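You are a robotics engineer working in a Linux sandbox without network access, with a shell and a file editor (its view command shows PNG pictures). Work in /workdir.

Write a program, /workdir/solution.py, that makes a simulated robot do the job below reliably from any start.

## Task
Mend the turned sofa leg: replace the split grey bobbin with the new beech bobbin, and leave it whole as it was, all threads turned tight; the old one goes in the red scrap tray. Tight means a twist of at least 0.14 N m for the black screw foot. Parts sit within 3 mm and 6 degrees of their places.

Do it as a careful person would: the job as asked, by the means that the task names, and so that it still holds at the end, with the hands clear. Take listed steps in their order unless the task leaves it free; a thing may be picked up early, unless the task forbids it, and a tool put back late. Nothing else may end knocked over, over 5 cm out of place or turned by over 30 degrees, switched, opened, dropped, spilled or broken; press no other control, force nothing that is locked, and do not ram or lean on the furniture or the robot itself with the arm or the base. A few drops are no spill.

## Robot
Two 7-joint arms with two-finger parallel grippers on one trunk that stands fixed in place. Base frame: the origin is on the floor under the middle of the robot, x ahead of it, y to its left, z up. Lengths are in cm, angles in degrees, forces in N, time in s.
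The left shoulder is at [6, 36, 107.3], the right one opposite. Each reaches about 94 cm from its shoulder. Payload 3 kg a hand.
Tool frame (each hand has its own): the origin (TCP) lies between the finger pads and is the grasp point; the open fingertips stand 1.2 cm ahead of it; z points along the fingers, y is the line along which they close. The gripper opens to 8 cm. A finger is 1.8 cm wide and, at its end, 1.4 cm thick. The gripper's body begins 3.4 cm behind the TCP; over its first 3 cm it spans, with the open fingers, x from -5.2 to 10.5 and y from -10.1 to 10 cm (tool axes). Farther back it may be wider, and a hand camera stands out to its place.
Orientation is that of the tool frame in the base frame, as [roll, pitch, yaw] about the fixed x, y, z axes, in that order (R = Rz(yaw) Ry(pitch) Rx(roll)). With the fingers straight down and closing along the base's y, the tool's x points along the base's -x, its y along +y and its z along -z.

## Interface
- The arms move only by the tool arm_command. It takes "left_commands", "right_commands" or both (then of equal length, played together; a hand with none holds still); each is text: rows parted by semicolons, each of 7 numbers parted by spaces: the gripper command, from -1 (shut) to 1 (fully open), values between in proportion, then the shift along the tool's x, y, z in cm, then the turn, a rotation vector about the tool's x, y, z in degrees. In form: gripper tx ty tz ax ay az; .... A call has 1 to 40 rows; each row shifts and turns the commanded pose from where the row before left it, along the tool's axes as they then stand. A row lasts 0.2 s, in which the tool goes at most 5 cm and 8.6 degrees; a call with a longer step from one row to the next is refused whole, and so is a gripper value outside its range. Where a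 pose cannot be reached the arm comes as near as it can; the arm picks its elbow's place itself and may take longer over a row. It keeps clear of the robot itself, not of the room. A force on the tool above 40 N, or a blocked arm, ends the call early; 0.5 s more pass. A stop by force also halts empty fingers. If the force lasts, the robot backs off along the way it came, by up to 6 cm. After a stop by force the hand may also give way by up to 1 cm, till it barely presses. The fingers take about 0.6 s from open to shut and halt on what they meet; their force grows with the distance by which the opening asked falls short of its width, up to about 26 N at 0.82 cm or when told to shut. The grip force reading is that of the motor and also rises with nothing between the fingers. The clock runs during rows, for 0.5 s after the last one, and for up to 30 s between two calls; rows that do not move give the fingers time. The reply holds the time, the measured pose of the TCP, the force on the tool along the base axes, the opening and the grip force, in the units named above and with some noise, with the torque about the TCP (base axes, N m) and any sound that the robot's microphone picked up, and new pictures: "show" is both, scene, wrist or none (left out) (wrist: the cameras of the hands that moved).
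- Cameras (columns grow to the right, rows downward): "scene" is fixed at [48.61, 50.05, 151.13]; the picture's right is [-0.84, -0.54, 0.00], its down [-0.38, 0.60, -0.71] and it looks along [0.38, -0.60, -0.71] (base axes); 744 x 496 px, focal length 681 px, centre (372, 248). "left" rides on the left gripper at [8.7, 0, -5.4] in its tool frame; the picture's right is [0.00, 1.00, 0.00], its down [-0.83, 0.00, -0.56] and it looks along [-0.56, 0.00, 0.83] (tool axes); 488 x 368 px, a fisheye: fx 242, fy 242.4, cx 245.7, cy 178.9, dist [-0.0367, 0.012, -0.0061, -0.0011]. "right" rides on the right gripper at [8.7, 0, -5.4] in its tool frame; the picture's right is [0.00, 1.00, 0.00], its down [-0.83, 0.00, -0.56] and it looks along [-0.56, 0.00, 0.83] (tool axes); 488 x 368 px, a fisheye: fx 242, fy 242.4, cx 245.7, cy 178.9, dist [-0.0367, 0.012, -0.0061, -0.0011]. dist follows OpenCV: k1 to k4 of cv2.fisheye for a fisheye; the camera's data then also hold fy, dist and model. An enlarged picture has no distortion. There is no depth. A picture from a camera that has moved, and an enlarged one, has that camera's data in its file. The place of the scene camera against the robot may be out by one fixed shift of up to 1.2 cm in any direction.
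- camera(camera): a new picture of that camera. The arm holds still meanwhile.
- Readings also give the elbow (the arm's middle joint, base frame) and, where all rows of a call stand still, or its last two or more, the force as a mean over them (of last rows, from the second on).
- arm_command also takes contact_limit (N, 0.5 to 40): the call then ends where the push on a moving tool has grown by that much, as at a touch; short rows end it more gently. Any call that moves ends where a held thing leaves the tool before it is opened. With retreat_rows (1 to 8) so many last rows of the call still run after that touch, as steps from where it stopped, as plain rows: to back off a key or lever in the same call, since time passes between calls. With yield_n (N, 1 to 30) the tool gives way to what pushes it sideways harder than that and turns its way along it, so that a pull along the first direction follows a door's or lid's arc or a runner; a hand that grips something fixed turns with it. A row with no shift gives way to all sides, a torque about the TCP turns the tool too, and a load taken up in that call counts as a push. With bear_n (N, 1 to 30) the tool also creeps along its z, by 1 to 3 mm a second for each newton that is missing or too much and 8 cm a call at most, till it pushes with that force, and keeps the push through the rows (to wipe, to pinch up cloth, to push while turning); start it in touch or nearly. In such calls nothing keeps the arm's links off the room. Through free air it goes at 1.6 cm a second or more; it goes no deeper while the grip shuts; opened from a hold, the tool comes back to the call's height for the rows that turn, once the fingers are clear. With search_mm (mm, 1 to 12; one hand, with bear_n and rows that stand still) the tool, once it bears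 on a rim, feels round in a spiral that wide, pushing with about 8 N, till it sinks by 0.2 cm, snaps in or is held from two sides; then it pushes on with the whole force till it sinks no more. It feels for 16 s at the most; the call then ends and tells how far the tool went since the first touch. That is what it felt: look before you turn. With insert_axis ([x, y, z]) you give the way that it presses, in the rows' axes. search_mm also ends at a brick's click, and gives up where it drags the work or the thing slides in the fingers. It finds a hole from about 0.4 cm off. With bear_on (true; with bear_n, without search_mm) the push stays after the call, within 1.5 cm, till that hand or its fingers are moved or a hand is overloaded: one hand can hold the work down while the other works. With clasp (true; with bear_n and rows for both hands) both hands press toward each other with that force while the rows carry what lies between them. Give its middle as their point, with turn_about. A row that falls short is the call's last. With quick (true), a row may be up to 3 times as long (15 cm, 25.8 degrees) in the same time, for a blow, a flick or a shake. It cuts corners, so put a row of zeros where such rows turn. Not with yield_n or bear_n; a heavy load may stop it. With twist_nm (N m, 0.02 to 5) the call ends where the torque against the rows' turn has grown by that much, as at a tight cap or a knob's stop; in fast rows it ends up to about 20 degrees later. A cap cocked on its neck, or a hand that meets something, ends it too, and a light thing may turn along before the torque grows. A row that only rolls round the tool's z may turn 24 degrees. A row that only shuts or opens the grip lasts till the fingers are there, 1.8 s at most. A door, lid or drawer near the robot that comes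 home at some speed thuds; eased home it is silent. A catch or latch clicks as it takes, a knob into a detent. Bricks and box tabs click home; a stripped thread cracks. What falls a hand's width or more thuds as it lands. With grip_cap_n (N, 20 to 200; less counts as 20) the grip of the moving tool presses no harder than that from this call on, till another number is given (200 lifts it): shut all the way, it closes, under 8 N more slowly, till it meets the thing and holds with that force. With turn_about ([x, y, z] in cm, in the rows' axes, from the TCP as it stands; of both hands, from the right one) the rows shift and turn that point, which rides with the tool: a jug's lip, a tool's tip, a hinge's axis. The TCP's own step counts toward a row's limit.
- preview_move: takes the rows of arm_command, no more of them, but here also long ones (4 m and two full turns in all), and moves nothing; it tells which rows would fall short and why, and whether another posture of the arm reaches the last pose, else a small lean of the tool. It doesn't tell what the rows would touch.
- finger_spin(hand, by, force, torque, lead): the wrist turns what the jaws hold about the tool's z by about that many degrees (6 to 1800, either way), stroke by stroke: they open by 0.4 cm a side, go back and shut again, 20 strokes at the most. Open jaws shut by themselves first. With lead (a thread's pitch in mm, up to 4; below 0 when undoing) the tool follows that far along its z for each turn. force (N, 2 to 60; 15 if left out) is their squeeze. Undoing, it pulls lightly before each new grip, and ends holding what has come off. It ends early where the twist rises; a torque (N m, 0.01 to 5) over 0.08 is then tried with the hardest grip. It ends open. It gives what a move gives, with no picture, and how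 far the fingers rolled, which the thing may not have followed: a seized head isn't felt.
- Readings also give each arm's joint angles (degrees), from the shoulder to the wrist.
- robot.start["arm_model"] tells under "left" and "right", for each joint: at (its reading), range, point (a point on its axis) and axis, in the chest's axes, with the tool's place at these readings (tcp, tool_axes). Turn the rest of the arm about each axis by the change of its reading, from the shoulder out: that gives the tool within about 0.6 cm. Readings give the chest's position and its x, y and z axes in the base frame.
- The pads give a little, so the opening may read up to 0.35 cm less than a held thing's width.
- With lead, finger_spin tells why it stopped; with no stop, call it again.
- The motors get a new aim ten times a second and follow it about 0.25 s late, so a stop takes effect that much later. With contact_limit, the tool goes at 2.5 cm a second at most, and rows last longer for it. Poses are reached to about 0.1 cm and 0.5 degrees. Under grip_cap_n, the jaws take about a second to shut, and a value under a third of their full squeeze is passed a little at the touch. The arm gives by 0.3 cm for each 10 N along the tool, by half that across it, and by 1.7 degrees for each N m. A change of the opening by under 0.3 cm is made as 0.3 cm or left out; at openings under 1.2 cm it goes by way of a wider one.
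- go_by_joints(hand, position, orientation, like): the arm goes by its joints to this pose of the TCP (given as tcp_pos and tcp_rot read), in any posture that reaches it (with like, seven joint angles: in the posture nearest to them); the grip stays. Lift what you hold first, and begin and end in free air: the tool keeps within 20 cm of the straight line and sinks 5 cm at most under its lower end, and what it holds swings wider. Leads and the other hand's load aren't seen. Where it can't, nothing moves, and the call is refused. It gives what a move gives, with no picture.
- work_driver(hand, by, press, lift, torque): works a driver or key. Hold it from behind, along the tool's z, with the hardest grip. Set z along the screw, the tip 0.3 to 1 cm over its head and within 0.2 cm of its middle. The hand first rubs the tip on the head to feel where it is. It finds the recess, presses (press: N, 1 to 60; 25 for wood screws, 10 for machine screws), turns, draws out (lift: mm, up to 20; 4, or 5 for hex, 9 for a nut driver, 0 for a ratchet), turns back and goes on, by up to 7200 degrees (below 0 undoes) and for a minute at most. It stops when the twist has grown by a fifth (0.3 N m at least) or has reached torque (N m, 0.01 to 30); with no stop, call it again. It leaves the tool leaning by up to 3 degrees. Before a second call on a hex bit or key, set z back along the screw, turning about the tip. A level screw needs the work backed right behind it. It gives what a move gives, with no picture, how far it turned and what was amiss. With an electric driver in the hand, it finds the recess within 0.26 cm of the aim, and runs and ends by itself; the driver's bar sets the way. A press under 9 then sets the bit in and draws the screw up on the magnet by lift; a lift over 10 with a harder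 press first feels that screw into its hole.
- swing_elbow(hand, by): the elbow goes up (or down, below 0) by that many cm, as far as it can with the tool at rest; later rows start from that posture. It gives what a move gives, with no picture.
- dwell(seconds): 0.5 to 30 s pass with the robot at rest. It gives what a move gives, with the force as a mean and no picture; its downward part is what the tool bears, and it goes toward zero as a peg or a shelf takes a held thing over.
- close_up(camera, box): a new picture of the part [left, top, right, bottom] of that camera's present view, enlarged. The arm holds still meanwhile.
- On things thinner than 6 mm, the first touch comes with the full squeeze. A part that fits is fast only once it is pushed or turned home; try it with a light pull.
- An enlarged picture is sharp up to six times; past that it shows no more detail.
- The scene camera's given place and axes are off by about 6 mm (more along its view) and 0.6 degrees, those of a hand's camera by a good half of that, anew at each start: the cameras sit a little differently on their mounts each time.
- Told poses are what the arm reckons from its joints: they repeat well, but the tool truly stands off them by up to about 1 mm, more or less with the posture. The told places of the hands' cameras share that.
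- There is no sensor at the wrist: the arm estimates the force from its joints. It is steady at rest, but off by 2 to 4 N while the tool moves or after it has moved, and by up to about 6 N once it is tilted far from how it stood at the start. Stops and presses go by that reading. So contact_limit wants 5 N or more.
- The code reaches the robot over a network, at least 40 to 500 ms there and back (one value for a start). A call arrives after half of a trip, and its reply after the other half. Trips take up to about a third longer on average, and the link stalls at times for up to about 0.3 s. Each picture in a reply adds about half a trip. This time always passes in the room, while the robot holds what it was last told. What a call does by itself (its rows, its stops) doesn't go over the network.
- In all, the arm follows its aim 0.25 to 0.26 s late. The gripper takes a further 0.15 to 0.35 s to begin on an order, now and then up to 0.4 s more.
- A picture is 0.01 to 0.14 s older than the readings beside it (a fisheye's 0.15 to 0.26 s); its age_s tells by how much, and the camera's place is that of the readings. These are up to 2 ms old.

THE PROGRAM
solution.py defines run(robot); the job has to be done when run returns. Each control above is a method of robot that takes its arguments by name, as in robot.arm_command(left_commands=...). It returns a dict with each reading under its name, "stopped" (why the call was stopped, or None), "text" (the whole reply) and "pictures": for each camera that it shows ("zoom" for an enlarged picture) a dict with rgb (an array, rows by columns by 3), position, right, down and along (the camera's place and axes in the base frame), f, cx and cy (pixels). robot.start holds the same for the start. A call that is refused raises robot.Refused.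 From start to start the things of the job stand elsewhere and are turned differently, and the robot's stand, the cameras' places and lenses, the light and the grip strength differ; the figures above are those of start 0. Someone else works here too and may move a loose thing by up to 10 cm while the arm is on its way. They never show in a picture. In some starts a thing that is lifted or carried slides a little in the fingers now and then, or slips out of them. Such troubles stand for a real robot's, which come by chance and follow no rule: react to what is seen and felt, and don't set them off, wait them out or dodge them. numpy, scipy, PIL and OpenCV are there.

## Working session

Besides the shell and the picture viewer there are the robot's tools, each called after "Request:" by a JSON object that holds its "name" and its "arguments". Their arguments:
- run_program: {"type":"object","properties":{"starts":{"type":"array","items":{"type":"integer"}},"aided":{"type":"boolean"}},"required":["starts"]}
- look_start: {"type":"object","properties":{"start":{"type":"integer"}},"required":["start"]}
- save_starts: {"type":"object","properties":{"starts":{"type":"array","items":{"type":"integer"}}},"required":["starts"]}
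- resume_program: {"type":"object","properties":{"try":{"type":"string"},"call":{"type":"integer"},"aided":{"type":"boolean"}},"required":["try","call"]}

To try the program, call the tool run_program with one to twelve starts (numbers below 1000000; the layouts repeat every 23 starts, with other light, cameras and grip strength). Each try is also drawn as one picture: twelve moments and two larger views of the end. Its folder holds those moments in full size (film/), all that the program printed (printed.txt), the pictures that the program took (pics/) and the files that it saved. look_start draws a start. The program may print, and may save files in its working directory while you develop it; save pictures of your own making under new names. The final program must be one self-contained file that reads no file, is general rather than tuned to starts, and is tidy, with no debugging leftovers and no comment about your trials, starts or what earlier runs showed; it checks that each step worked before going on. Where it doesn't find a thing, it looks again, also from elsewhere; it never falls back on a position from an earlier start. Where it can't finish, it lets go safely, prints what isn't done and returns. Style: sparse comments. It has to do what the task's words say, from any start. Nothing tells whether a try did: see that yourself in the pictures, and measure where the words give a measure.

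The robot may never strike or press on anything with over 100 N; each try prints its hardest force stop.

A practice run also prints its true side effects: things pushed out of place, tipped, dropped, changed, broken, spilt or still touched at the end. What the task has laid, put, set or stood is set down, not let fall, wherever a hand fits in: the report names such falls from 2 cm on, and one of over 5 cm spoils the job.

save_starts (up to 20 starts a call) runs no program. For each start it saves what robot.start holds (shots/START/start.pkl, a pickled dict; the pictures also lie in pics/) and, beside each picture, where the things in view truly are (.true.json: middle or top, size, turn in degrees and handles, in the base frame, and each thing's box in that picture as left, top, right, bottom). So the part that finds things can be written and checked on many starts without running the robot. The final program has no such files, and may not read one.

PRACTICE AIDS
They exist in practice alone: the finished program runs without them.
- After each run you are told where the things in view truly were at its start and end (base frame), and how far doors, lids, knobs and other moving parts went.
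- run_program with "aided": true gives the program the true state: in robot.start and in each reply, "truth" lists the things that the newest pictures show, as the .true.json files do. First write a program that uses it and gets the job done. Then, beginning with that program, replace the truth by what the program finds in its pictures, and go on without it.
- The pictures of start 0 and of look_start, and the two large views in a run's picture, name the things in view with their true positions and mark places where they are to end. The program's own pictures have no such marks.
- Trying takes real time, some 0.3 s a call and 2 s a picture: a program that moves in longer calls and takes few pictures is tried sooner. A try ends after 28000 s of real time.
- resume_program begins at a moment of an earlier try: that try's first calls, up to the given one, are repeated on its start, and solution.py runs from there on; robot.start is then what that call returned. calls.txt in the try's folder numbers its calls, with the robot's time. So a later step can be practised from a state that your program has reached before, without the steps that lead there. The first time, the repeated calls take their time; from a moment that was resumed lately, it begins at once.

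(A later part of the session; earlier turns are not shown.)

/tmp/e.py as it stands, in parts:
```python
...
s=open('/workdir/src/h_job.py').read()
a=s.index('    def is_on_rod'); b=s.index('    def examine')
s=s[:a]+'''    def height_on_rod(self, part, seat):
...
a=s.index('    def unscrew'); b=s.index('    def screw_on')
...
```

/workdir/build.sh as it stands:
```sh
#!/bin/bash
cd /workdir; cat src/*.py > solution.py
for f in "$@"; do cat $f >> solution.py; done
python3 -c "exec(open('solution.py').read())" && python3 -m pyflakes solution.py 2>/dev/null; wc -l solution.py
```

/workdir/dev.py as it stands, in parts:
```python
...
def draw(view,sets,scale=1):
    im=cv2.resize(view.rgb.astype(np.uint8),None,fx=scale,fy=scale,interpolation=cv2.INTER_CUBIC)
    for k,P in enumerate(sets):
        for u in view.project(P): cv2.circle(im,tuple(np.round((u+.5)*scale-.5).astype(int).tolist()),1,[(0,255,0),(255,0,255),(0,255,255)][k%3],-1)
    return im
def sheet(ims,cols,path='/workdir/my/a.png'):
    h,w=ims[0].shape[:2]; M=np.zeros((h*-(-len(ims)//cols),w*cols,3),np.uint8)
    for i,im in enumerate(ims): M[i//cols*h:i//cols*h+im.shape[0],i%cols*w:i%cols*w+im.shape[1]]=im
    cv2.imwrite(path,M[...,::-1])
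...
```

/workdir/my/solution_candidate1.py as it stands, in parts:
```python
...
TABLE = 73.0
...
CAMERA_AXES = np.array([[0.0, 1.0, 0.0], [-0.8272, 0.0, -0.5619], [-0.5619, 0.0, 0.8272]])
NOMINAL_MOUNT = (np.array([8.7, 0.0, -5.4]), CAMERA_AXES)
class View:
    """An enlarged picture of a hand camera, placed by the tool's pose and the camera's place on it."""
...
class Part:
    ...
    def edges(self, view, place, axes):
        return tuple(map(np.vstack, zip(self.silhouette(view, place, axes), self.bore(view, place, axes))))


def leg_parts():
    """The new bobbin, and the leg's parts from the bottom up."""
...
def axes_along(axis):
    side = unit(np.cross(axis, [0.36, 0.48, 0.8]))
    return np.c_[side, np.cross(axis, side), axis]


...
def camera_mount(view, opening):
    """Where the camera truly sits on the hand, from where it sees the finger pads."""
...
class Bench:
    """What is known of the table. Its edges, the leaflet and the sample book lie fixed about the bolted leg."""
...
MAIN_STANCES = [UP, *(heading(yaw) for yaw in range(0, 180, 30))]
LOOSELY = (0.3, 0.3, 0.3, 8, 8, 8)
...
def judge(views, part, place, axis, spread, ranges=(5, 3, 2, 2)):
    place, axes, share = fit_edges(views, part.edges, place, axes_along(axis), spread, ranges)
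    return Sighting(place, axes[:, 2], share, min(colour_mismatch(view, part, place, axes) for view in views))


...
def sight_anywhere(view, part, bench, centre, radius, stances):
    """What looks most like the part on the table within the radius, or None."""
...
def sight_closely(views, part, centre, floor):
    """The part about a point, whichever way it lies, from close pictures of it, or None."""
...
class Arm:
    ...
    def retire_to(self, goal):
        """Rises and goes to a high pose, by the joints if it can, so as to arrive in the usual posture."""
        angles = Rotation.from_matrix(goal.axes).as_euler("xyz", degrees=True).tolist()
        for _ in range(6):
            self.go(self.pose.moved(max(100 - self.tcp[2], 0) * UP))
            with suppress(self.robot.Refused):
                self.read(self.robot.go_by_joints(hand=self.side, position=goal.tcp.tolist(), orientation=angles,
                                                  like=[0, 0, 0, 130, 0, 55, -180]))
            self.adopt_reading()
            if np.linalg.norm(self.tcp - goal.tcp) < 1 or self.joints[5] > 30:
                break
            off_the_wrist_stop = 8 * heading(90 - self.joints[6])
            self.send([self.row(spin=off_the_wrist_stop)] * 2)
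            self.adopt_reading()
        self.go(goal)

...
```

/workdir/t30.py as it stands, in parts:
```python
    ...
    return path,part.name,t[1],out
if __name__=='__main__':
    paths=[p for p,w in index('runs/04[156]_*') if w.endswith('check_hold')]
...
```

Request:
{"name": "run_program", "arguments": {"starts": [312,313,314,315,316,317,318,319,320,321,322,323]}}

```text
start 312: the program ran to its end; ended at 588 s after 318 calls; force stops 0; side effects: none; picture: runs/050_start312/film.png
truly, at the start (base frame, cm): new beech bobbin middle [59.1, 0.6, 74.2], turned -14.0 degrees; dark leg collar middle [76.5, 1.5, 77.8], turned -90.0 degrees; grey leg baluster middle [76.5, 1.5, 79.6], turned -90.0 degrees; white leg bead middle [76.5, 1.5, 81.5], turned -90.0 degrees; brass leg ferrule middle [76.5, 1.5, 82.6], turned -90.0 degrees; black screw foot middle [76.5, 1.5, 84.1], turned -90.0 degrees; split grey bobbin middle [76.5, 1.5, 76.0], turned -90.0 degrees; scrap tray top [73.6, -12.3, 73.4], turned -90.0 degrees; green velvet swatch middle [64.0, 28.8, 74.4], turned -90.0 degrees; teal corduroy swatch middle [62.0, 36.4, 74.4], turned -90.0 degrees; red scrap tray middle [73.6, -12.3, 74.4], turned -90.0 degrees; ribbed card rest middle [72.0, 32.6, 73.6], turned -90.0 degrees; red canvas swatch middle [78.0, 28.8, 74.4], turned -90.0 degrees; brass post cap middle [60.0, 42.8, 73.6], turned -90.0 degrees; blue twill swatch middle [78.2, 36.4, 74.4], turned -90.0 degrees; brass post cap middle [60.0, 47.6, 73.6], turned -90.0 degrees
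truly, at the end (base frame, cm): new beech bobbin middle [76.5, 1.5, 76.0], turned -9.0 degrees; dark leg collar middle [76.5, 1.5, 77.8], turned -88.0 degrees; grey leg baluster middle [76.5, 1.5, 79.6], turned -109.0 degrees; white leg bead middle [76.5, 1.5, 81.5], turned -79.0 degrees; brass leg ferrule middle [76.5, 1.5, 82.6], turned -90.0 degrees; black screw foot middle [76.5, 1.5, 84.1], turned 72.0 degrees; split grey bobbin middle [73.4, -12.3, 74.6], turned -164.0 degrees; scrap tray top [73.6, -12.3, 73.4], turned -90.0 degrees; brass post cap middle [60.0, 42.8, 73.6], turned -90.0 degrees; teal corduroy swatch middle [62.0, 36.4, 74.4], turned -90.0 degrees; brass post cap middle [60.0, 47.6, 73.6], turned -90.0 degrees; green velvet swatch middle [64.0, 28.8, 74.4], turned -90.0 degrees; pink linen swatch middle [63.3, 54.0, 74.4], turned -90.0 degrees
The leg is mended.

start 313: the program ran to its end; ended at 536 s after 306 calls; force stops 0; side effects: none; picture: runs/050_start313/film.png
truly, at the start (base frame, cm): new beech bobbin middle [67.0, 10.2, 74.2], turned -43.0 degrees; dark leg collar middle [76.5, 1.5, 77.8], turned -90.0 degrees; grey leg baluster middle [76.5, 1.5, 79.6], turned -90.0 degrees; white leg bead middle [76.5, 1.5, 81.5], turned -90.0 degrees; brass leg ferrule middle [76.5, 1.5, 82.6], turned -90.0 degrees; black screw foot middle [76.5, 1.5, 84.1], turned -90.0 degrees; split grey bobbin middle [76.5, 1.5, 76.0], turned -90.0 degrees; scrap tray top [78.2, -12.4, 73.4], turned -74.0 degrees; green velvet swatch middle [64.0, 28.8, 74.4], turned -90.0 degrees; teal corduroy swatch middle [62.0, 36.4, 74.4], turned -90.0 degrees; brass post cap middle [60.0, 42.8, 73.6], turned -90.0 degrees;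 red scrap tray middle [78.2, -12.4, 74.4], turned -74.0 degrees; ribbed card rest middle [72.0, 32.6, 73.6], turned -90.0 degrees; brass post cap middle [60.0, 47.6, 73.6], turned -90.0 degrees; red canvas swatch middle [78.0, 28.8, 74.4], turned -90.0 degrees; blue twill swatch middle [78.2, 36.4, 74.4], turned -90.0 degrees
truly, at the end (base frame, cm): new beech bobbin middle [76.5, 1.5, 76.0], turned -53.0 degrees; dark leg collar middle [76.5, 1.5, 77.8], turned -91.0 degrees; grey leg baluster middle [76.5, 1.5, 79.6], turned -102.0 degrees; white leg bead middle [76.5, 1.6, 81.5], turned -114.0 degrees; brass leg ferrule middle [76.5, 1.5, 82.6], turned -89.0 degrees; black screw foot middle [76.5, 1.5, 84.1], turned 75.0 degrees; split grey bobbin middle [77.9, -12.3, 74.6], turned -147.0 degrees; scrap tray top [78.2, -12.4, 73.4], turned -74.0 degrees; brass post cap middle [60.0, 42.8, 73.6], turned -90.0 degrees; teal corduroy swatch middle [62.0, 36.4, 74.4], turned -90.0 degrees; brass post cap middle [60.0, 47.6, 73.6], turned -90.0 degrees; green velvet swatch middle [64.0, 28.8, 74.4], turned -90.0 degrees; pink linen swatch middle [63.3, 54.0, 74.4], turned -90.0 degrees
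The leg is mended.

start 314: the program ran to its end; ended at 596 s after 318 calls; force stops 0; side effects: none; picture: runs/050_start314/film.png
truly, at the start (base frame, cm): new beech bobbin middle [78.8, 19.5, 74.2], turned 18.0 degrees; dark leg collar middle [76.5, 1.5, 77.8], turned -90.0 degrees; grey leg baluster middle [76.5, 1.5, 79.6], turned -90.0 degrees; white leg bead middle [76.5, 1.5, 81.5], turned -90.0 degrees; brass leg ferrule middle [76.5, 1.5, 82.6], turned -90.0 degrees; black screw foot middle [76.5, 1.5, 84.1], turned -90.0 degrees; split grey bobbin middle [76.5, 1.5, 76.0], turned -90.0 degrees; scrap tray top [75.4, -12.8, 73.4], turned -97.0 degrees; green velvet swatch middle [64.0, 28.8, 74.4], turned -90.0 degrees; teal corduroy swatch middle [62.0, 36.4, 74.4], turned -90.0 degrees; ribbed card rest middle [72.0, 32.6, 73.6], turned -90.0 degrees; red canvas swatch middle [78.0, 28.8, 74.4], turned -90.0 degrees; brass post cap middle [60.0, 42.8, 73.6], turned -90.0 degrees; blue twill swatch middle [78.2, 36.4, 74.4], turned -90.0 degrees; brass post cap middle [60.0, 47.6, 73.6], turned -90.0 degrees; sample book back board middle [74.2, 45.2, 76.0], turned -90.0 degrees
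truly, at the end (base frame, cm): new beech bobbin middle [76.5, 1.5, 76.0], turned -50.0 degrees; dark leg collar middle [76.5, 1.5, 77.8], turned -90.0 degrees; grey leg baluster middle [76.5, 1.5, 79.6], turned -89.0 degrees; white leg bead middle [76.5, 1.5, 81.5], turned -81.0 degrees; brass leg ferrule middle [76.5, 1.5, 82.6], turned -90.0 degrees; black screw foot middle [76.5, 1.5, 84.1], turned 77.0 degrees; split grey bobbin middle [75.6, -13.3, 74.6], turned -78.0 degrees; scrap tray top [75.4, -12.8, 73.4], turned -97.0 degrees; brass post cap middle [60.0, 42.8, 73.6], turned -90.0 degrees; teal corduroy swatch middle [62.0, 36.4, 74.4], turned -90.0 degrees; brass post cap middle [60.0, 47.6, 73.6], turned -90.0 degrees; green velvet swatch middle [64.0, 28.8, 74.4], turned -90.0 degrees; pink linen swatch middle [63.3, 54.0, 74.4], turned -90.0 degrees
The leg is mended.

start 315: the program ran to its end; ended at 648 s after 365 calls; force stops 0; side effects: none; picture: runs/050_start315/film.png
truly, at the start (base frame, cm): new beech bobbin middle [83.8, 3.9, 74.2], turned -29.0 degrees; dark leg collar middle [76.5, 1.5, 77.8], turned -90.0 degrees; grey leg baluster middle [76.5, 1.5, 79.6], turned -90.0 degrees; white leg bead middle [76.5, 1.5, 81.5], turned -90.0 degrees; brass leg ferrule middle [76.5, 1.5, 82.6], turned -90.0 degrees; black screw foot middle [76.5, 1.5, 84.1], turned -90.0 degrees; split grey bobbin middle [76.5, 1.5, 76.0], turned -90.0 degrees; scrap tray top [81.5, -13.6, 73.4], turned -92.0 degrees; green velvet swatch middle [64.0, 28.8, 74.4], turned -90.0 degrees; teal corduroy swatch middle [62.0, 36.4, 74.4], turned -90.0 degrees; ribbed card rest middle [72.0, 32.6, 73.6], turned -90.0 degrees;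 brass post cap middle [60.0, 42.8, 73.6], turned -90.0 degrees; red canvas swatch middle [78.0, 28.8, 74.4], turned -90.0 degrees; red scrap tray middle [81.5, -13.6, 74.4], turned -92.0 degrees
truly, at the end (base frame, cm): new beech bobbin middle [76.5, 1.5, 76.0], turned -33.0 degrees; dark leg collar middle [76.5, 1.5, 77.8], turned -88.0 degrees; grey leg baluster middle [76.5, 1.5, 79.6], turned -133.0 degrees; white leg bead middle [76.5, 1.5, 81.5], turned -89.0 degrees; brass leg ferrule middle [76.5, 1.5, 82.6], turned -89.0 degrees; black screw foot middle [76.5, 1.5, 84.1], turned 77.0 degrees; split grey bobbin middle [81.3, -13.5, 74.6], turned -151.0 degrees; scrap tray top [81.5, -13.6, 73.4], turned -92.0 degrees; brass post cap middle [60.0, 42.8, 73.6], turned -90.0 degrees; teal corduroy swatch middle [62.0, 36.4, 74.4], turned -90.0 degrees; brass post cap middle [60.0, 47.6, 73.6], turned -90.0 degrees; green velvet swatch middle [64.0, 28.8, 74.4], turned -90.0 degrees; pink linen swatch middle [63.3, 54.0, 74.4], turned -90.0 degrees
The leg is mended.

start 316: the program ran to its end; ended at 585 s after 335 calls; force stops 0; side effects: none; picture: runs/050_start316/film.png
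truly, at the start (base frame, cm): new beech bobbin middle [71.3, -12.4, 74.2], turned 110.0 degrees; dark leg collar middle [76.5, 1.5, 77.8], turned -90.0 degrees; grey leg baluster middle [76.5, 1.5, 79.6], turned -90.0 degrees; white leg bead middle [76.5, 1.5, 81.5], turned -90.0 degrees; brass leg ferrule middle [76.5, 1.5, 82.6], turned -90.0 degrees; black screw foot middle [76.5, 1.5, 84.1], turned -90.0 degrees; split grey bobbin middle [76.5, 1.5, 76.0], turned -90.0 degrees; scrap tray top [81.5, -12.5, 73.4], turned -90.0 degrees; green velvet swatch middle [64.0, 28.8, 74.4], turned -90.0 degrees; teal corduroy swatch middle [62.0, 36.4, 74.4], turned -90.0 degrees; ribbed card rest middle [72.0, 32.6, 73.6], turned -90.0 degrees; brass post cap middle [60.0, 42.8, 73.6], turned -90.0 degrees; red canvas swatch middle [78.0, 28.8, 74.4], turned -90.0 degrees; blue twill swatch middle [78.2, 36.4, 74.4], turned -90.0 degrees; brass post cap middle [60.0, 47.6, 73.6], turned -90.0 degrees; sample book back board middle [74.2, 45.2, 76.0], turned -90.0 degrees
truly, at the end (base frame, cm): new beech bobbin middle [76.5, 1.5, 76.0], turned 125.0 degrees; dark leg collar middle [76.5, 1.5, 77.8], turned -56.0 degrees; grey leg baluster middle [76.5, 1.5, 79.6], turned -89.0 degrees; white leg bead middle [76.5, 1.5, 81.5], turned -132.0 degrees; brass leg ferrule middle [76.5, 1.5, 82.6], turned -89.0 degrees; black screw foot middle [76.5, 1.5, 84.1], turned 72.0 degrees; split grey bobbin middle [81.3, -12.6, 74.6], turned -160.0 degrees; scrap tray top [81.5, -12.5, 73.4], turned -90.0 degrees; brass post cap middle [60.0, 42.8, 73.6], turned -90.0 degrees; teal corduroy swatch middle [62.0, 36.4, 74.4], turned -90.0 degrees; brass post cap middle [60.0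, 47.6, 73.6], turned -90.0 degrees; green velvet swatch middle [64.0, 28.8, 74.4], turned -90.0 degrees; pink linen swatch middle [63.3, 54.0, 74.4], turned -90.0 degrees
The leg is mended.

start 317: the program ran to its end; ended at 636 s after 350 calls; force stops 0; side effects: none; picture: runs/050_start317/film.png
truly, at the start (base frame, cm): new beech bobbin middle [75.9, 9.3, 74.2], turned 8.0 degrees; dark leg collar middle [76.5, -3.5, 77.8], turned -90.0 degrees; grey leg baluster middle [76.5, -3.5, 79.6], turned -90.0 degrees; white leg bead middle [76.5, -3.5, 81.5], turned -90.0 degrees; brass leg ferrule middle [76.5, -3.5, 82.6], turned -90.0 degrees; black screw foot middle [76.5, -3.5, 84.1], turned -90.0 degrees; split grey bobbin middle [76.5, -3.5, 76.0], turned -90.0 degrees; scrap tray top [71.9, -15.7, 73.4], turned -100.0 degrees; green velvet swatch middle [64.0, 23.8, 74.4], turned -90.0 degrees; teal corduroy swatch middle [62.0, 31.4, 74.4], turned -90.0 degrees; brass post cap middle [60.0, 37.8, 73.6], turned -90.0 degrees; red scrap tray middle [71.9, -15.7, 74.4], turned -100.0 degrees; brass post cap middle [60.0, 42.6, 73.6], turned -90.0 degrees; ribbed card rest middle [72.0, 27.6, 73.6], turned -90.0 degrees; red canvas swatch middle [78.0, 23.8, 74.4], turned -90.0 degrees; blue twill swatch middle [78.2, 31.4, 74.4], turned -90.0 degrees
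truly, at the end (base frame, cm): new beech bobbin middle [76.5, -3.5, 76.0], turned 24.0 degrees; dark leg collar middle [76.5, -3.5, 77.8], turned -87.0 degrees; grey leg baluster middle [76.5, -3.5, 79.6], turned -87.0 degrees; white leg bead middle [76.5, -3.5, 81.5], turned -87.0 degrees; brass leg ferrule middle [76.5, -3.5, 82.6], turned -89.0 degrees; black screw foot middle [76.5, -3.5, 84.1], turned 72.0 degrees; split grey bobbin middle [71.9, -15.7, 74.6], turned -85.0 degrees; scrap tray top [71.9, -15.7, 73.4], turned -100.0 degrees; brass post cap middle [60.0, 37.8, 73.6], turned -90.0 degrees; brass post cap middle [60.0, 42.6, 73.6], turned -90.0 degrees; teal corduroy swatch middle [62.0, 31.4, 74.4], turned -90.0 degrees; pink linen swatch middle [63.3, 49.0, 74.4], turned -90.0 degrees; green velvet swatch middle [64.0, 23.8, 74.4], turned -90.0 degrees
The leg is mended.

start 318: the program ran to its end; ended at 565 s after 340 calls; force stops 0; side effects: none; picture: runs/050_start318/film.png
truly, at the start (base frame, cm): new beech bobbin middle [74.3, 16.2, 74.2], turned 69.0 degrees; dark leg collar middle [76.5, 1.5, 77.8], turned -90.0 degrees; grey leg baluster middle [76.5, 1.5, 79.6], turned -90.0 degrees; white leg bead middle [76.5, 1.5, 81.5], turned -90.0 degrees; brass leg ferrule middle [76.5, 1.5, 82.6], turned -90.0 degrees; black screw foot middle [76.5, 1.5, 84.1], turned -90.0 degrees; split grey bobbin middle [76.5, 1.5, 76.0], turned -90.0 degrees; scrap tray top [74.8, -11.2, 73.4], turned -84.0 degrees; green velvet swatch middle [64.0, 28.8, 74.4], turned -90.0 degrees; teal corduroy swatch middle [62.0, 36.4, 74.4], turned -90.0 degrees; ribbed card rest middle [72.0, 32.6, 73.6], turned -90.0 degrees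; red canvas swatch middle [78.0, 28.8, 74.4], turned -90.0 degrees; brass post cap middle [60.0, 42.8, 73.6], turned -90.0 degrees; blue twill swatch middle [78.2, 36.4, 74.4], turned -90.0 degrees; brass post cap middle [60.0, 47.6, 73.6], turned -90.0 degrees; sample book back board middle [74.2, 45.2, 76.0], turned -90.0 degrees
truly, at the end (base frame, cm): new beech bobbin middle [76.5, 1.5, 76.0], turned 62.0 degrees; dark leg collar middle [76.5, 1.5, 77.8], turned -107.0 degrees; grey leg baluster middle [76.5, 1.5, 79.6], turned -78.0 degrees; white leg bead middle [76.5, 1.5, 81.5], turned -132.0 degrees; brass leg ferrule middle [76.5, 1.5, 82.6], turned -84.0 degrees; black screw foot middle [76.5, 1.5, 84.1], turned 71.0 degrees; split grey bobbin middle [74.6, -11.2, 74.6], turned -151.0 degrees; scrap tray top [74.8, -11.2, 73.4], turned -84.0 degrees; brass post cap middle [60.0, 42.8, 73.6], turned -90.0 degrees; teal corduroy swatch middle [62.0, 36.4, 74.4], turned -90.0 degrees; brass post cap middle [60.0, 47.6, 73.6], turned -90.0 degrees; green velvet swatch middle [64.0, 28.8, 74.4], turned -90.0 degrees; pink linen swatch middle [63.3, 54.0, 74.4], turned -90.0 degrees
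While trying to take off the bead: the bead slipped out of the fingers
The leg is mended.

start 319: the program ran to its end; ended at 1226 s after 560 calls; force stops 0; side effects: none; picture: runs/050_start319/film.png
truly, at the start (base frame, cm): new beech bobbin middle [67.0, 8.9, 74.2], turned 60.0 degrees; dark leg collar middle [76.5, 1.5, 77.8], turned -90.0 degrees; grey leg baluster middle [76.5, 1.5, 79.6], turned -90.0 degrees; white leg bead middle [76.5, 1.5, 81.5], turned -90.0 degrees; brass leg ferrule middle [76.5, 1.5, 82.6], turned -90.0 degrees; black screw foot middle [76.5, 1.5, 84.1], turned -90.0 degrees; split grey bobbin middle [76.5, 1.5, 76.0], turned -90.0 degrees; scrap tray top [75.2, -11.8, 73.4], turned -51.0 degrees; green velvet swatch middle [64.0, 28.8, 74.4], turned -90.0 degrees; teal corduroy swatch middle [62.0, 36.4, 74.4], turned -90.0 degrees; ribbed card rest middle [72.0, 32.6, 73.6], turned -90.0 degrees; brass post cap middle [60.0, 42.8, 73.6], turned -90.0 degrees; red canvas swatch middle [78.0, 28.8, 74.4], turned -90.0 degrees; brass post cap middle [60.0, 47.6, 73.6], turned -90.0 degrees; blue twill swatch middle [78.2, 36.4, 74.4], turned -90.0 degrees; sample book back board middle [74.2, 45.2, 76.0], turned -90.0 degrees
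truly, at the end (base frame, cm): new beech bobbin middle [76.5, 1.5, 76.0], turned 40.0 degrees; dark leg collar middle [76.5, 1.5, 77.8], turned -89.0 degrees; grey leg baluster middle [76.5, 1.5, 79.6], turned -118.0 degrees; white leg bead middle [76.5, 1.5, 81.5], turned -89.0 degrees; brass leg ferrule middle [76.5, 1.5, 82.6], turned -89.0 degrees; black screw foot middle [76.5, 1.5, 84.1], turned 75.0 degrees; split grey bobbin middle [75.1, -11.7, 74.6], turned -122.0 degrees; scrap tray top [75.2, -11.8, 73.4], turned -51.0 degrees; brass post cap middle [60.0, 42.8, 73.6], turned -90.0 degrees; teal corduroy swatch middle [62.0, 36.4, 74.4], turned -90.0 degrees; brass post cap middle [60.0, 47.6, 73.6], turned -90.0 degrees; green velvet swatch middle [64.0, 28.8, 74.4], turned -90.0 degrees; pink linen swatch middle [63.3, 54.0, 74.4], turned -90.0 degrees
While trying to put on the new bobbin: the new bobbin slipped out of the fingers
While trying to put on the new bobbin: the new bobbin is nowhere to be seen
The leg is mended.

start 320: the program ran to its end; ended at 752 s after 412 calls; force stops 0; side effects: none; picture: runs/050_start320/film.png
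truly, at the start (base frame, cm): new beech bobbin middle [84.7, -7.5, 74.2], turned 54.0 degrees; dark leg collar middle [76.5, -8.5, 77.8], turned -90.0 degrees; grey leg baluster middle [76.5, -8.5, 79.6], turned -90.0 degrees; white leg bead middle [76.5, -8.5, 81.5], turned -90.0 degrees; brass leg ferrule middle [76.5, -8.5, 82.6], turned -90.0 degrees; black screw foot middle [76.5, -8.5, 84.1], turned -90.0 degrees; split grey bobbin middle [76.5, -8.5, 76.0], turned -90.0 degrees; scrap tray top [80.3, -20.7, 73.4], turned -66.0 degrees; green velvet swatch middle [64.0, 18.8, 74.4], turned -90.0 degrees; teal corduroy swatch middle [62.0, 26.4, 74.4], turned -90.0 degrees; red canvas swatch middle [78.0, 18.8, 74.4], turned -90.0 degrees; ribbed card rest middle [72.0, 22.6, 73.6], turned -90.0 degrees; blue twill swatch middle [78.2, 26.4, 74.4], turned -90.0 degrees; brass post cap middle [60.0, 32.8, 73.6], turned -90.0 degrees; sample book back board middle [74.2, 35.2, 76.0], turned -90.0 degrees; brass post cap middle [60.0, 37.6, 73.6], turned -90.0 degrees
truly, at the end (base frame, cm): new beech bobbin middle [76.5, -8.5, 76.0], turned 63.0 degrees; dark leg collar middle [76.5, -8.5, 77.8], turned -173.0 degrees; grey leg baluster middle [76.5, -8.5, 79.6], turned -62.0 degrees; white leg bead middle [76.5, -8.5, 81.5], turned -90.0 degrees; brass leg ferrule middle [76.5, -8.5, 82.6], turned -78.0 degrees; black screw foot middle [76.5, -8.5, 84.1], turned 69.0 degrees; split grey bobbin middle [80.6, -21.7, 74.6], turned -134.0 degrees; scrap tray top [80.3, -20.8, 73.4], turned -66.0 degrees; brass post cap middle [60.0, 37.6, 73.6], turned -90.0 degrees; brass post cap middle [60.0, 32.8, 73.6], turned -90.0 degrees; pink linen swatch middle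 [63.3, 44.0, 74.4], turned -90.0 degrees; teal corduroy swatch middle [62.0, 26.4, 74.4], turned -90.0 degrees; green velvet swatch middle [64.0, 18.8, 74.4], turned -90.0 degrees
While trying to take off the baluster: the baluster slipped out of the fingers
While trying to take off the collar: the collar slipped out of the fingers
The leg is mended.

start 321: the program ran to its end; ended at 618 s after 347 calls; force stops 0; side effects: none; picture: runs/050_start321/film.png
truly, at the start (base frame, cm): new beech bobbin middle [83.2, 7.5, 74.2], turned -171.0 degrees; dark leg collar middle [76.5, -3.5, 77.8], turned -90.0 degrees; grey leg baluster middle [76.5, -3.5, 79.6], turned -90.0 degrees; white leg bead middle [76.5, -3.5, 81.5], turned -90.0 degrees; brass leg ferrule middle [76.5, -3.5, 82.6], turned -90.0 degrees; black screw foot middle [76.5, -3.5, 84.1], turned -90.0 degrees; split grey bobbin middle [76.5, -3.5, 76.0], turned -90.0 degrees; scrap tray top [66.7, 9.9, 73.4], turned -74.0 degrees; green velvet swatch middle [64.0, 23.8, 74.4], turned -90.0 degrees; teal corduroy swatch middle [62.0, 31.4, 74.4], turned -90.0 degrees; brass post cap middle [60.0, 37.8, 73.6], turned -90.0 degrees; brass post cap middle [60.0, 42.6, 73.6], turned -90.0 degrees; red scrap tray middle [66.7, 9.9, 74.4], turned -74.0 degrees; ribbed card rest middle [72.0, 27.6, 73.6], turned -90.0 degrees; pink linen swatch middle [63.3, 49.0, 74.4], turned -90.0 degrees; red canvas swatch middle [78.0, 23.8, 74.4], turned -90.0 degrees
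truly, at the end (base frame, cm): new beech bobbin middle [76.5, -3.4, 76.0], turned -174.0 degrees; dark leg collar middle [76.5, -3.5, 77.8], turned -87.0 degrees; grey leg baluster middle [76.5, -3.5, 79.6], turned -89.0 degrees; white leg bead middle [76.5, -3.5, 81.5], turned -91.0 degrees; brass leg ferrule middle [76.5, -3.5, 82.6], turned -89.0 degrees; black screw foot middle [76.5, -3.5, 84.1], turned 71.0 degrees; split grey bobbin middle [66.6, 9.9, 74.6], turned -143.0 degrees; scrap tray top [66.7, 9.9, 73.4], turned -74.0 degrees; brass post cap middle [60.0, 37.8, 73.6], turned -90.0 degrees; brass post cap middle [60.0, 42.6, 73.6], turned -90.0 degrees; teal corduroy swatch middle [62.0, 31.4, 74.4], turned -90.0 degrees; pink linen swatch middle [63.3, 49.0, 74.4], turned -90.0 degrees; green velvet swatch middle [64.0, 23.8, 74.4], turned -90.0 degrees
The leg is mended.

start 322: the program ran to its end; ended at 680 s after 317 calls; force stops 0; side effects: none; picture: runs/050_start322/film.png
truly, at the start (base frame, cm): new beech bobbin middle [63.3, -0.6, 74.2], turned -139.0 degrees; dark leg collar middle [76.5, 1.5, 77.8], turned -90.0 degrees; grey leg baluster middle [76.5, 1.5, 79.6], turned -90.0 degrees; white leg bead middle [76.5, 1.5, 81.5], turned -90.0 degrees; brass leg ferrule middle [76.5, 1.5, 82.6], turned -90.0 degrees; black screw foot middle [76.5, 1.5, 84.1], turned -90.0 degrees; split grey bobbin middle [76.5, 1.5, 76.0], turned -90.0 degrees; scrap tray top [78.4, -13.1, 73.4], turned -85.0 degrees; green velvet swatch middle [64.0, 28.8, 74.4], turned -90.0 degrees; teal corduroy swatch middle [62.0, 36.4, 74.4], turned -90.0 degrees; brass post cap middle [60.0, 42.8, 73.6], turned -90.0 degrees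; ribbed card rest middle [72.0, 32.6, 73.6], turned -90.0 degrees; brass post cap middle [60.0, 47.6, 73.6], turned -90.0 degrees; red canvas swatch middle [78.0, 28.8, 74.4], turned -90.0 degrees; red scrap tray middle [78.4, -13.1, 74.4], turned -85.0 degrees; blue twill swatch middle [78.2, 36.4, 74.4], turned -90.0 degrees
truly, at the end (base frame, cm): new beech bobbin middle [76.5, 1.5, 76.0], turned -144.0 degrees; dark leg collar middle [76.5, 1.5, 77.8], turned -83.0 degrees; grey leg baluster middle [76.5, 1.5, 79.6], turned -118.0 degrees; white leg bead middle [76.5, 1.5, 81.5], turned -90.0 degrees; brass leg ferrule middle [76.5, 1.5, 82.6], turned -137.0 degrees; black screw foot middle [76.5, 1.5, 84.1], turned 76.0 degrees; split grey bobbin middle [78.3, -13.1, 74.6], turned -159.0 degrees; scrap tray top [78.4, -13.1, 73.4], turned -85.0 degrees; brass post cap middle [60.0, 42.8, 73.6], turned -90.0 degrees; teal corduroy swatch middle [62.0, 36.4, 74.4], turned -90.0 degrees; brass post cap middle [60.0, 47.6, 73.6], turned -90.0 degrees; green velvet swatch middle [64.0, 28.8, 74.4], turned -90.0 degrees; pink linen swatch middle [63.3, 54.0, 74.4], turned -90.0 degrees
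The leg is mended.

start 323: the program ran to its end; ended at 628 s after 335 calls; force stops 0; side effects: none; picture: runs/050_start323/film.png
truly, at the start (base frame, cm): new beech bobbin middle [67.2, 11.5, 74.2], turned -21.0 degrees; dark leg collar middle [76.5, 1.5, 77.8], turned -90.0 degrees; grey leg baluster middle [76.5, 1.5, 79.6], turned -90.0 degrees; white leg bead middle [76.5, 1.5, 81.5], turned -90.0 degrees; brass leg ferrule middle [76.5, 1.5, 82.6], turned -90.0 degrees; black screw foot middle [76.5, 1.5, 84.1], turned -90.0 degrees; split grey bobbin middle [76.5, 1.5, 76.0], turned -90.0 degrees; scrap tray top [71.0, -11.4, 73.4], turned -109.0 degrees; red scrap tray middle [71.0, -11.4, 74.4], turned -109.0 degrees; green velvet swatch middle [64.0, 28.8, 74.4], turned -90.0 degrees; teal corduroy swatch middle [62.0, 36.4, 74.4], turned -90.0 degrees; ribbed card rest middle [72.0, 32.6, 73.6], turned -90.0 degrees; red canvas swatch middle [78.0, 28.8, 74.4], turned -90.0 degrees; brass post cap middle [60.0, 42.8, 73.6], turned -90.0 degrees
truly, at the end (base frame, cm): new beech bobbin middle [76.5, 1.5, 76.0], turned -3.0 degrees; dark leg collar middle [76.5, 1.5, 77.8], turned -90.0 degrees; grey leg baluster middle [76.5, 1.5, 79.6], turned -76.0 degrees; white leg bead middle [76.5, 1.5, 81.5], turned -95.0 degrees; brass leg ferrule middle [76.5, 1.5, 82.6], turned -89.0 degrees; black screw foot middle [76.5, 1.5, 84.1], turned 78.0 degrees; split grey bobbin middle [70.8, -11.6, 74.6], turned -91.0 degrees; scrap tray top [71.0, -11.4, 73.4], turned -109.0 degrees; brass post cap middle [60.0, 42.8, 73.6], turned -90.0 degrees; teal corduroy swatch middle [62.0, 36.4, 74.4], turned -90.0 degrees; brass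 post cap middle [60.0, 47.6, 73.6], turned -90.0 degrees; green velvet swatch middle [64.0, 28.8, 74.4], turned -90.0 degrees; pink linen swatch middle [63.3, 54.0, 74.4], turned -90.0 degrees
The leg is mended.
```

View /workdir/runs/050_start319/film.png

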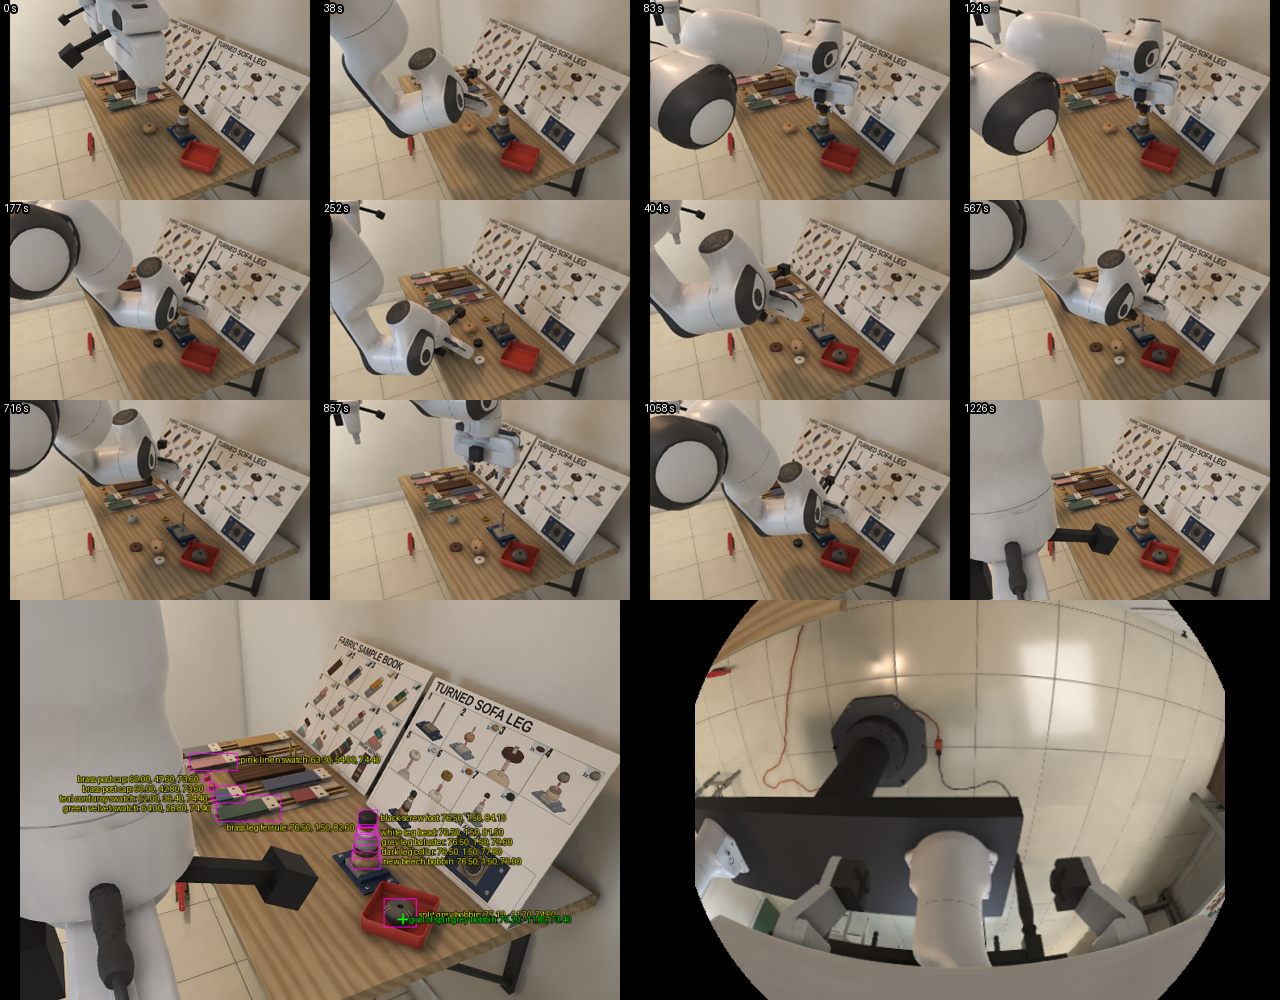

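```bash
cd /workdir; ls runs/050_start319/pics | wc -l; ls runs/050_start319/pics | grep png | tr '\n' ' '; grep close_up runs/050_start319/calls.txt | awk '{printf "%s@%s ", $1, $2}'
```

```text
194
000_left.png 000_right.png 000_scene.png 010_zoom.png 014_zoom.png 018_zoom.png 021_zoom.png 025_zoom.png 030_zoom.png 111_zoom.png 124_zoom.png 137_zoom.png 150_zoom.png 163_zoom.png 172_zoom.png 182_zoom.png 184_zoom.png 190_zoom.png 201_zoom.png 205_zoom.png 207_zoom.png 210_zoom.png 212_zoom.png 215_zoom.png 219_zoom.png 222_zoom.png 225_zoom.png 229_zoom.png 232_zoom.png 236_zoom.png 241_zoom.png 245_zoom.png 248_zoom.png 253_zoom.png 256_zoom.png 261_zoom.png 266_zoom.png 270_zoom.png 275_zoom.png 281_zoom.png 285_zoom.png 289_zoom.png 297_zoom.png 300_zoom.png 303_zoom.png 305_zoom.png 307_zoom.png 309_zoom.png 311_zoom.png 316_zoom.png 319_zoom.png 322_zoom.png 325_zoom.png 328_zoom.png 333_zoom.png 337_zoom.png 340_zoom.png 344_zoom.png 348_zoom.png 352_zoom.png 354_zoom.png 356_zoom.png 358_zoom.png 362_zoom.png 365_zoom.png 370_zoom.png 374_zoom.png 377_zoom.png 381_zoom.png 385_zoom.png 389_zoom.png 393_zoom.png 397_zoom.png 402_zoom.png 405_zoom.png 409_zoom.png 412_zoom.png 416_zoom.png 419_zoom.png 422_zoom.png 425_zoom.png 436_zoom.png 440_zoom.png 467_zoom.png 470_zoom.png 478_zoom.png 496_zoom.png 504_zoom.png 514_zoom.png 522_zoom.png 531_zoom.png 540_zoom.png 550_zoom.png 558_zoom.png 567_zoom.png 575_zoom.png 616_zoom.png 8@17.4 11@21.9 14@25.7 17@29.8 20@34.7 24@41.2 86@171.4 97@189.9 108@209.8 120@231.3 131@254.6 139@270.2 148@285.6 150@288.8 155@297.9 165@314.4 169@319.7 171@326.9 173@334.7 175@342.6 178@349.2 181@358.3 184@365.6 187@371.4 190@379.8 193@387.6 197@397.5 201@407.5 205@415.2 208@425.3 212@435.6 215@444.4 219@454.6 224@465.1 228@472.9 232@484.1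 238@495.4 242@502.8 245@512.0 253@526.7 256@533.4 258@538.3 260@543.5 262@548.2 264@553.7 266@559.1 270@567.0 273@574.2 276@579.2 279@586.1 282@595.2 286@609.8 290@617.9 293@624.3 297@633.3 300@644.4 304@649.2 306@655.8 308@663.3 310@670.4 313@676.9 316@685.1 321@694.9 325@702.2 328@710.4 331@718.4 335@728.0 339@737.1 343@745.3 346@755.4 351@768.0 354@776.7 358@786.4 361@794.5 364@800.7 367@811.0 370@819.2 373@825.4 383@872.4 387@878.5 413@922.8 416@928.7 424@941.6 441@974.6 449@988.6 458@1005.9 466@1018.8 475@1035.9 484@1049.4 493@1065.0 501@1076.9 510@1091.3 518@1103.5 557@1220.9 
```

```bash
cd /workdir && ./build.sh devhook.py; cat > t31.py <<'E'
import cv2,sys,numpy as np
run=sys.argv[1]; ns=sys.argv[2:]
ims=[cv2.resize(cv2.imread(f'runs/{run}/pics/{n}_zoom.png'),(320,320)) for n in ns]
for im,n in zip(ims,ns): cv2.putText(im,n,(5,20),0,0.7,(0,255,0),2)
while len(ims)%4: ims.append(ims[0]*0)
cv2.imwrite('my/a.png',np.vstack([np.hstack(ims[i:i+4]) for i in range(0,len(ims),4)]))
E
python3 t31.py 050_start319 205 207 210 212 215 219 222 225 422 425 436 440
```

```text
1558 solution.py
```

View /workdir/my/a.png

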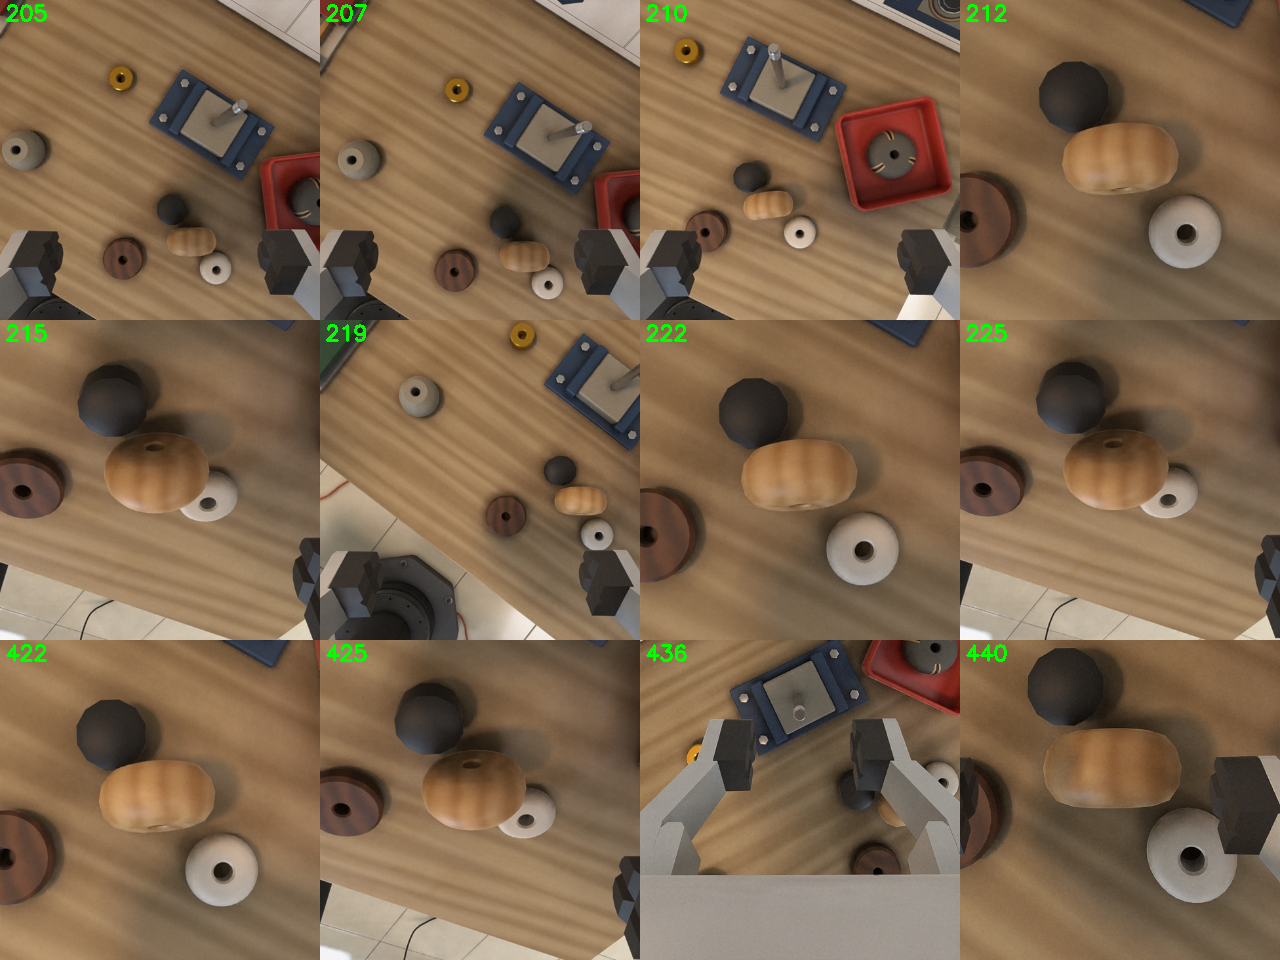

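Request:
{"name": "run_program", "arguments": {"starts": [319], "aided": true}}

```text
start 319: the program ran to its end; ended at 689 s after 354 calls; force stops 0; side effects: none; picture: runs/051_start319/film.png
truly, at the start (base frame, cm): new beech bobbin middle [67.0, 8.9, 74.2], turned 60.0 degrees; dark leg collar middle [76.5, 1.5, 77.8], turned -90.0 degrees; grey leg baluster middle [76.5, 1.5, 79.6], turned -90.0 degrees; white leg bead middle [76.5, 1.5, 81.5], turned -90.0 degrees; brass leg ferrule middle [76.5, 1.5, 82.6], turned -90.0 degrees; black screw foot middle [76.5, 1.5, 84.1], turned -90.0 degrees; split grey bobbin middle [76.5, 1.5, 76.0], turned -90.0 degrees; scrap tray top [75.2, -11.8, 73.4], turned -51.0 degrees; green velvet swatch middle [64.0, 28.8, 74.4], turned -90.0 degrees; teal corduroy swatch middle [62.0, 36.4, 74.4], turned -90.0 degrees; ribbed card rest middle [72.0, 32.6, 73.6], turned -90.0 degrees; brass post cap middle [60.0, 42.8, 73.6], turned -90.0 degrees; red canvas swatch middle [78.0, 28.8, 74.4], turned -90.0 degrees; brass post cap middle [60.0, 47.6, 73.6], turned -90.0 degrees; blue twill swatch middle [78.2, 36.4, 74.4], turned -90.0 degrees; sample book back board middle [74.2, 45.2, 76.0], turned -90.0 degrees
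truly, at the end (base frame, cm): new beech bobbin middle [76.5, 1.6, 76.0], turned 52.0 degrees; dark leg collar middle [76.5, 1.5, 77.8], turned -79.0 degrees; grey leg baluster middle [76.5, 1.5, 79.6], turned -113.0 degrees; white leg bead middle [76.5, 1.5, 81.5], turned -90.0 degrees; brass leg ferrule middle [76.5, 1.5, 82.6], turned -134.0 degrees; black screw foot middle [76.5, 1.5, 84.1], turned 73.0 degrees; split grey bobbin middle [75.1, -11.8, 74.6], turned -121.0 degrees; scrap tray top [75.2, -11.8, 73.4], turned -51.0 degrees; brass post cap middle [60.0, 42.8, 73.6], turned -90.0 degrees; teal corduroy swatch middle [62.0, 36.4, 74.4], turned -90.0 degrees; brass post cap middle [60.0, 47.6, 73.6], turned -90.0 degrees; green velvet swatch middle [64.0, 28.8, 74.4], turned -90.0 degrees; pink linen swatch middle [63.3, 54.0, 74.4], turned -90.0 degrees
While trying to take off the baluster: the baluster slipped out of the fingers
While trying to put on the ferrule: the ferrule slipped out of the fingers
The leg is mended.
clock 689.1
```

```bash
cd /workdir && cat runs/050_start319/pics/212_zoom.json; cat > t32.py <<'E'
from dev import *
R='runs/050_start319/pics/'
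def load(n,mount=NOMINAL_MOUNT):
    j=json.load(open(R+n+'_zoom.json')); pic={k:(np.array(v) if isinstance(v,list) else v) for k,v in j.items()}
    pic['rgb']=cv2.imread(R+n+'_zoom.png')[...,::-1]
    tool=np.array([pic['right'],pic['down'],pic['along']]).T@CAMERA_AXES
    return View(pic,pic['position']-tool@NOMINAL_MOUNT[0],mount)
if __name__=='__main__':
    mount,share=camera_mount(load('014'),3.5); print(mount,share)
    new,stack=leg_parts(); b=Bench([new,*stack]); b.leg=np.array([76.5,1.5,0]); 
    for p in stack: p.where='lost'
    v=load('210',mount); s=sight_anywhere(v,new,b,np.array([65,-3,0]),15,MAIN_STANCES); print(s)
    for a,c in (('212','215'),('222','225'),('422','425')):
        va,vc=load(a,mount),load(c,mount)
        s1=sight_closely([va],new,s.centre,TABLE); print(a,s1)
        s2=sight_closely([va,vc],new,s1.centre,TABLE); print(c,s2)
        s3=judge([va,vc],new,s1.centre,s1.axis,LOOSELY,(8,5,3,2,2)); print(s3)
        if a=='212':
            sheet([draw(v,[new.edges(v,s.centre,axes_along(s.axis))[0]]) for s in (s1,s3) for v in (va,vc)],2)
E
python3 t32.py
```

```text
{"position": [65.22, -2.59, 95.94], "right": [0.488, -0.8729, 0.0013], "down": [-0.8728, -0.4879, 0.0089], "along": [-0.0071, -0.0054, -1.0], "f": 734.9, "cx": 244.5, "cy": 248.8, "age_s": 0.202}(array([ 8.52,  0.07, -5.7 ]), array([[-0.  ,  1.  , -0.  ],
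       [-0.83, -0.01, -0.56],
       [-0.56,  0.  ,  0.83]])) 0.975
Sighting(centre=array([64.97, -2.84, 75.49]), axis=array([ 0.84,  0.54, -0.03]), share=0.7875, mismatch=0.16342072730079313)
212 Sighting(centre=array([64.97, -2.85, 75.3 ]), axis=array([0.81, 0.52, 0.27]), share=0.675, mismatch=0.04589741874248348)
215 None
Sighting(centre=array([64.97, -2.84, 75.12]), axis=array([0.82, 0.5 , 0.28]), share=0.48214285714285715, mismatch=0.06579004461821127)
222 Sighting(centre=array([64.97, -2.85, 75.32]), axis=array([0.8 , 0.53, 0.28]), share=0.7375, mismatch=0.047416677080828265)
225 Sighting(centre=array([64.91, -2.88, 75.46]), axis=array([ 0.83,  0.54, -0.16]), share=0.69375, mismatch=0.04361995449922293)
Sighting(centre=array([64.96, -2.84, 75.1 ]), axis=array([0.79, 0.53, 0.3 ]), share=0.47767857142857145, mismatch=0.04055560662701381)
422 Sighting(centre=array([65.  , -2.84, 75.33]), axis=array([0.8 , 0.53, 0.28]), share=0.7125, mismatch=0.07454759319480461)
425 Sighting(centre=array([64.92, -2.88, 75.44]), axis=array([ 0.83,  0.54, -0.16]), share=0.61875, mismatch=0.05581533972898627)
Sighting(centre=array([64.99, -2.81, 75.13]), axis=array([0.8 , 0.53, 0.28]), share=0.48214285714285715, mismatch=0.08269582125762208)
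```

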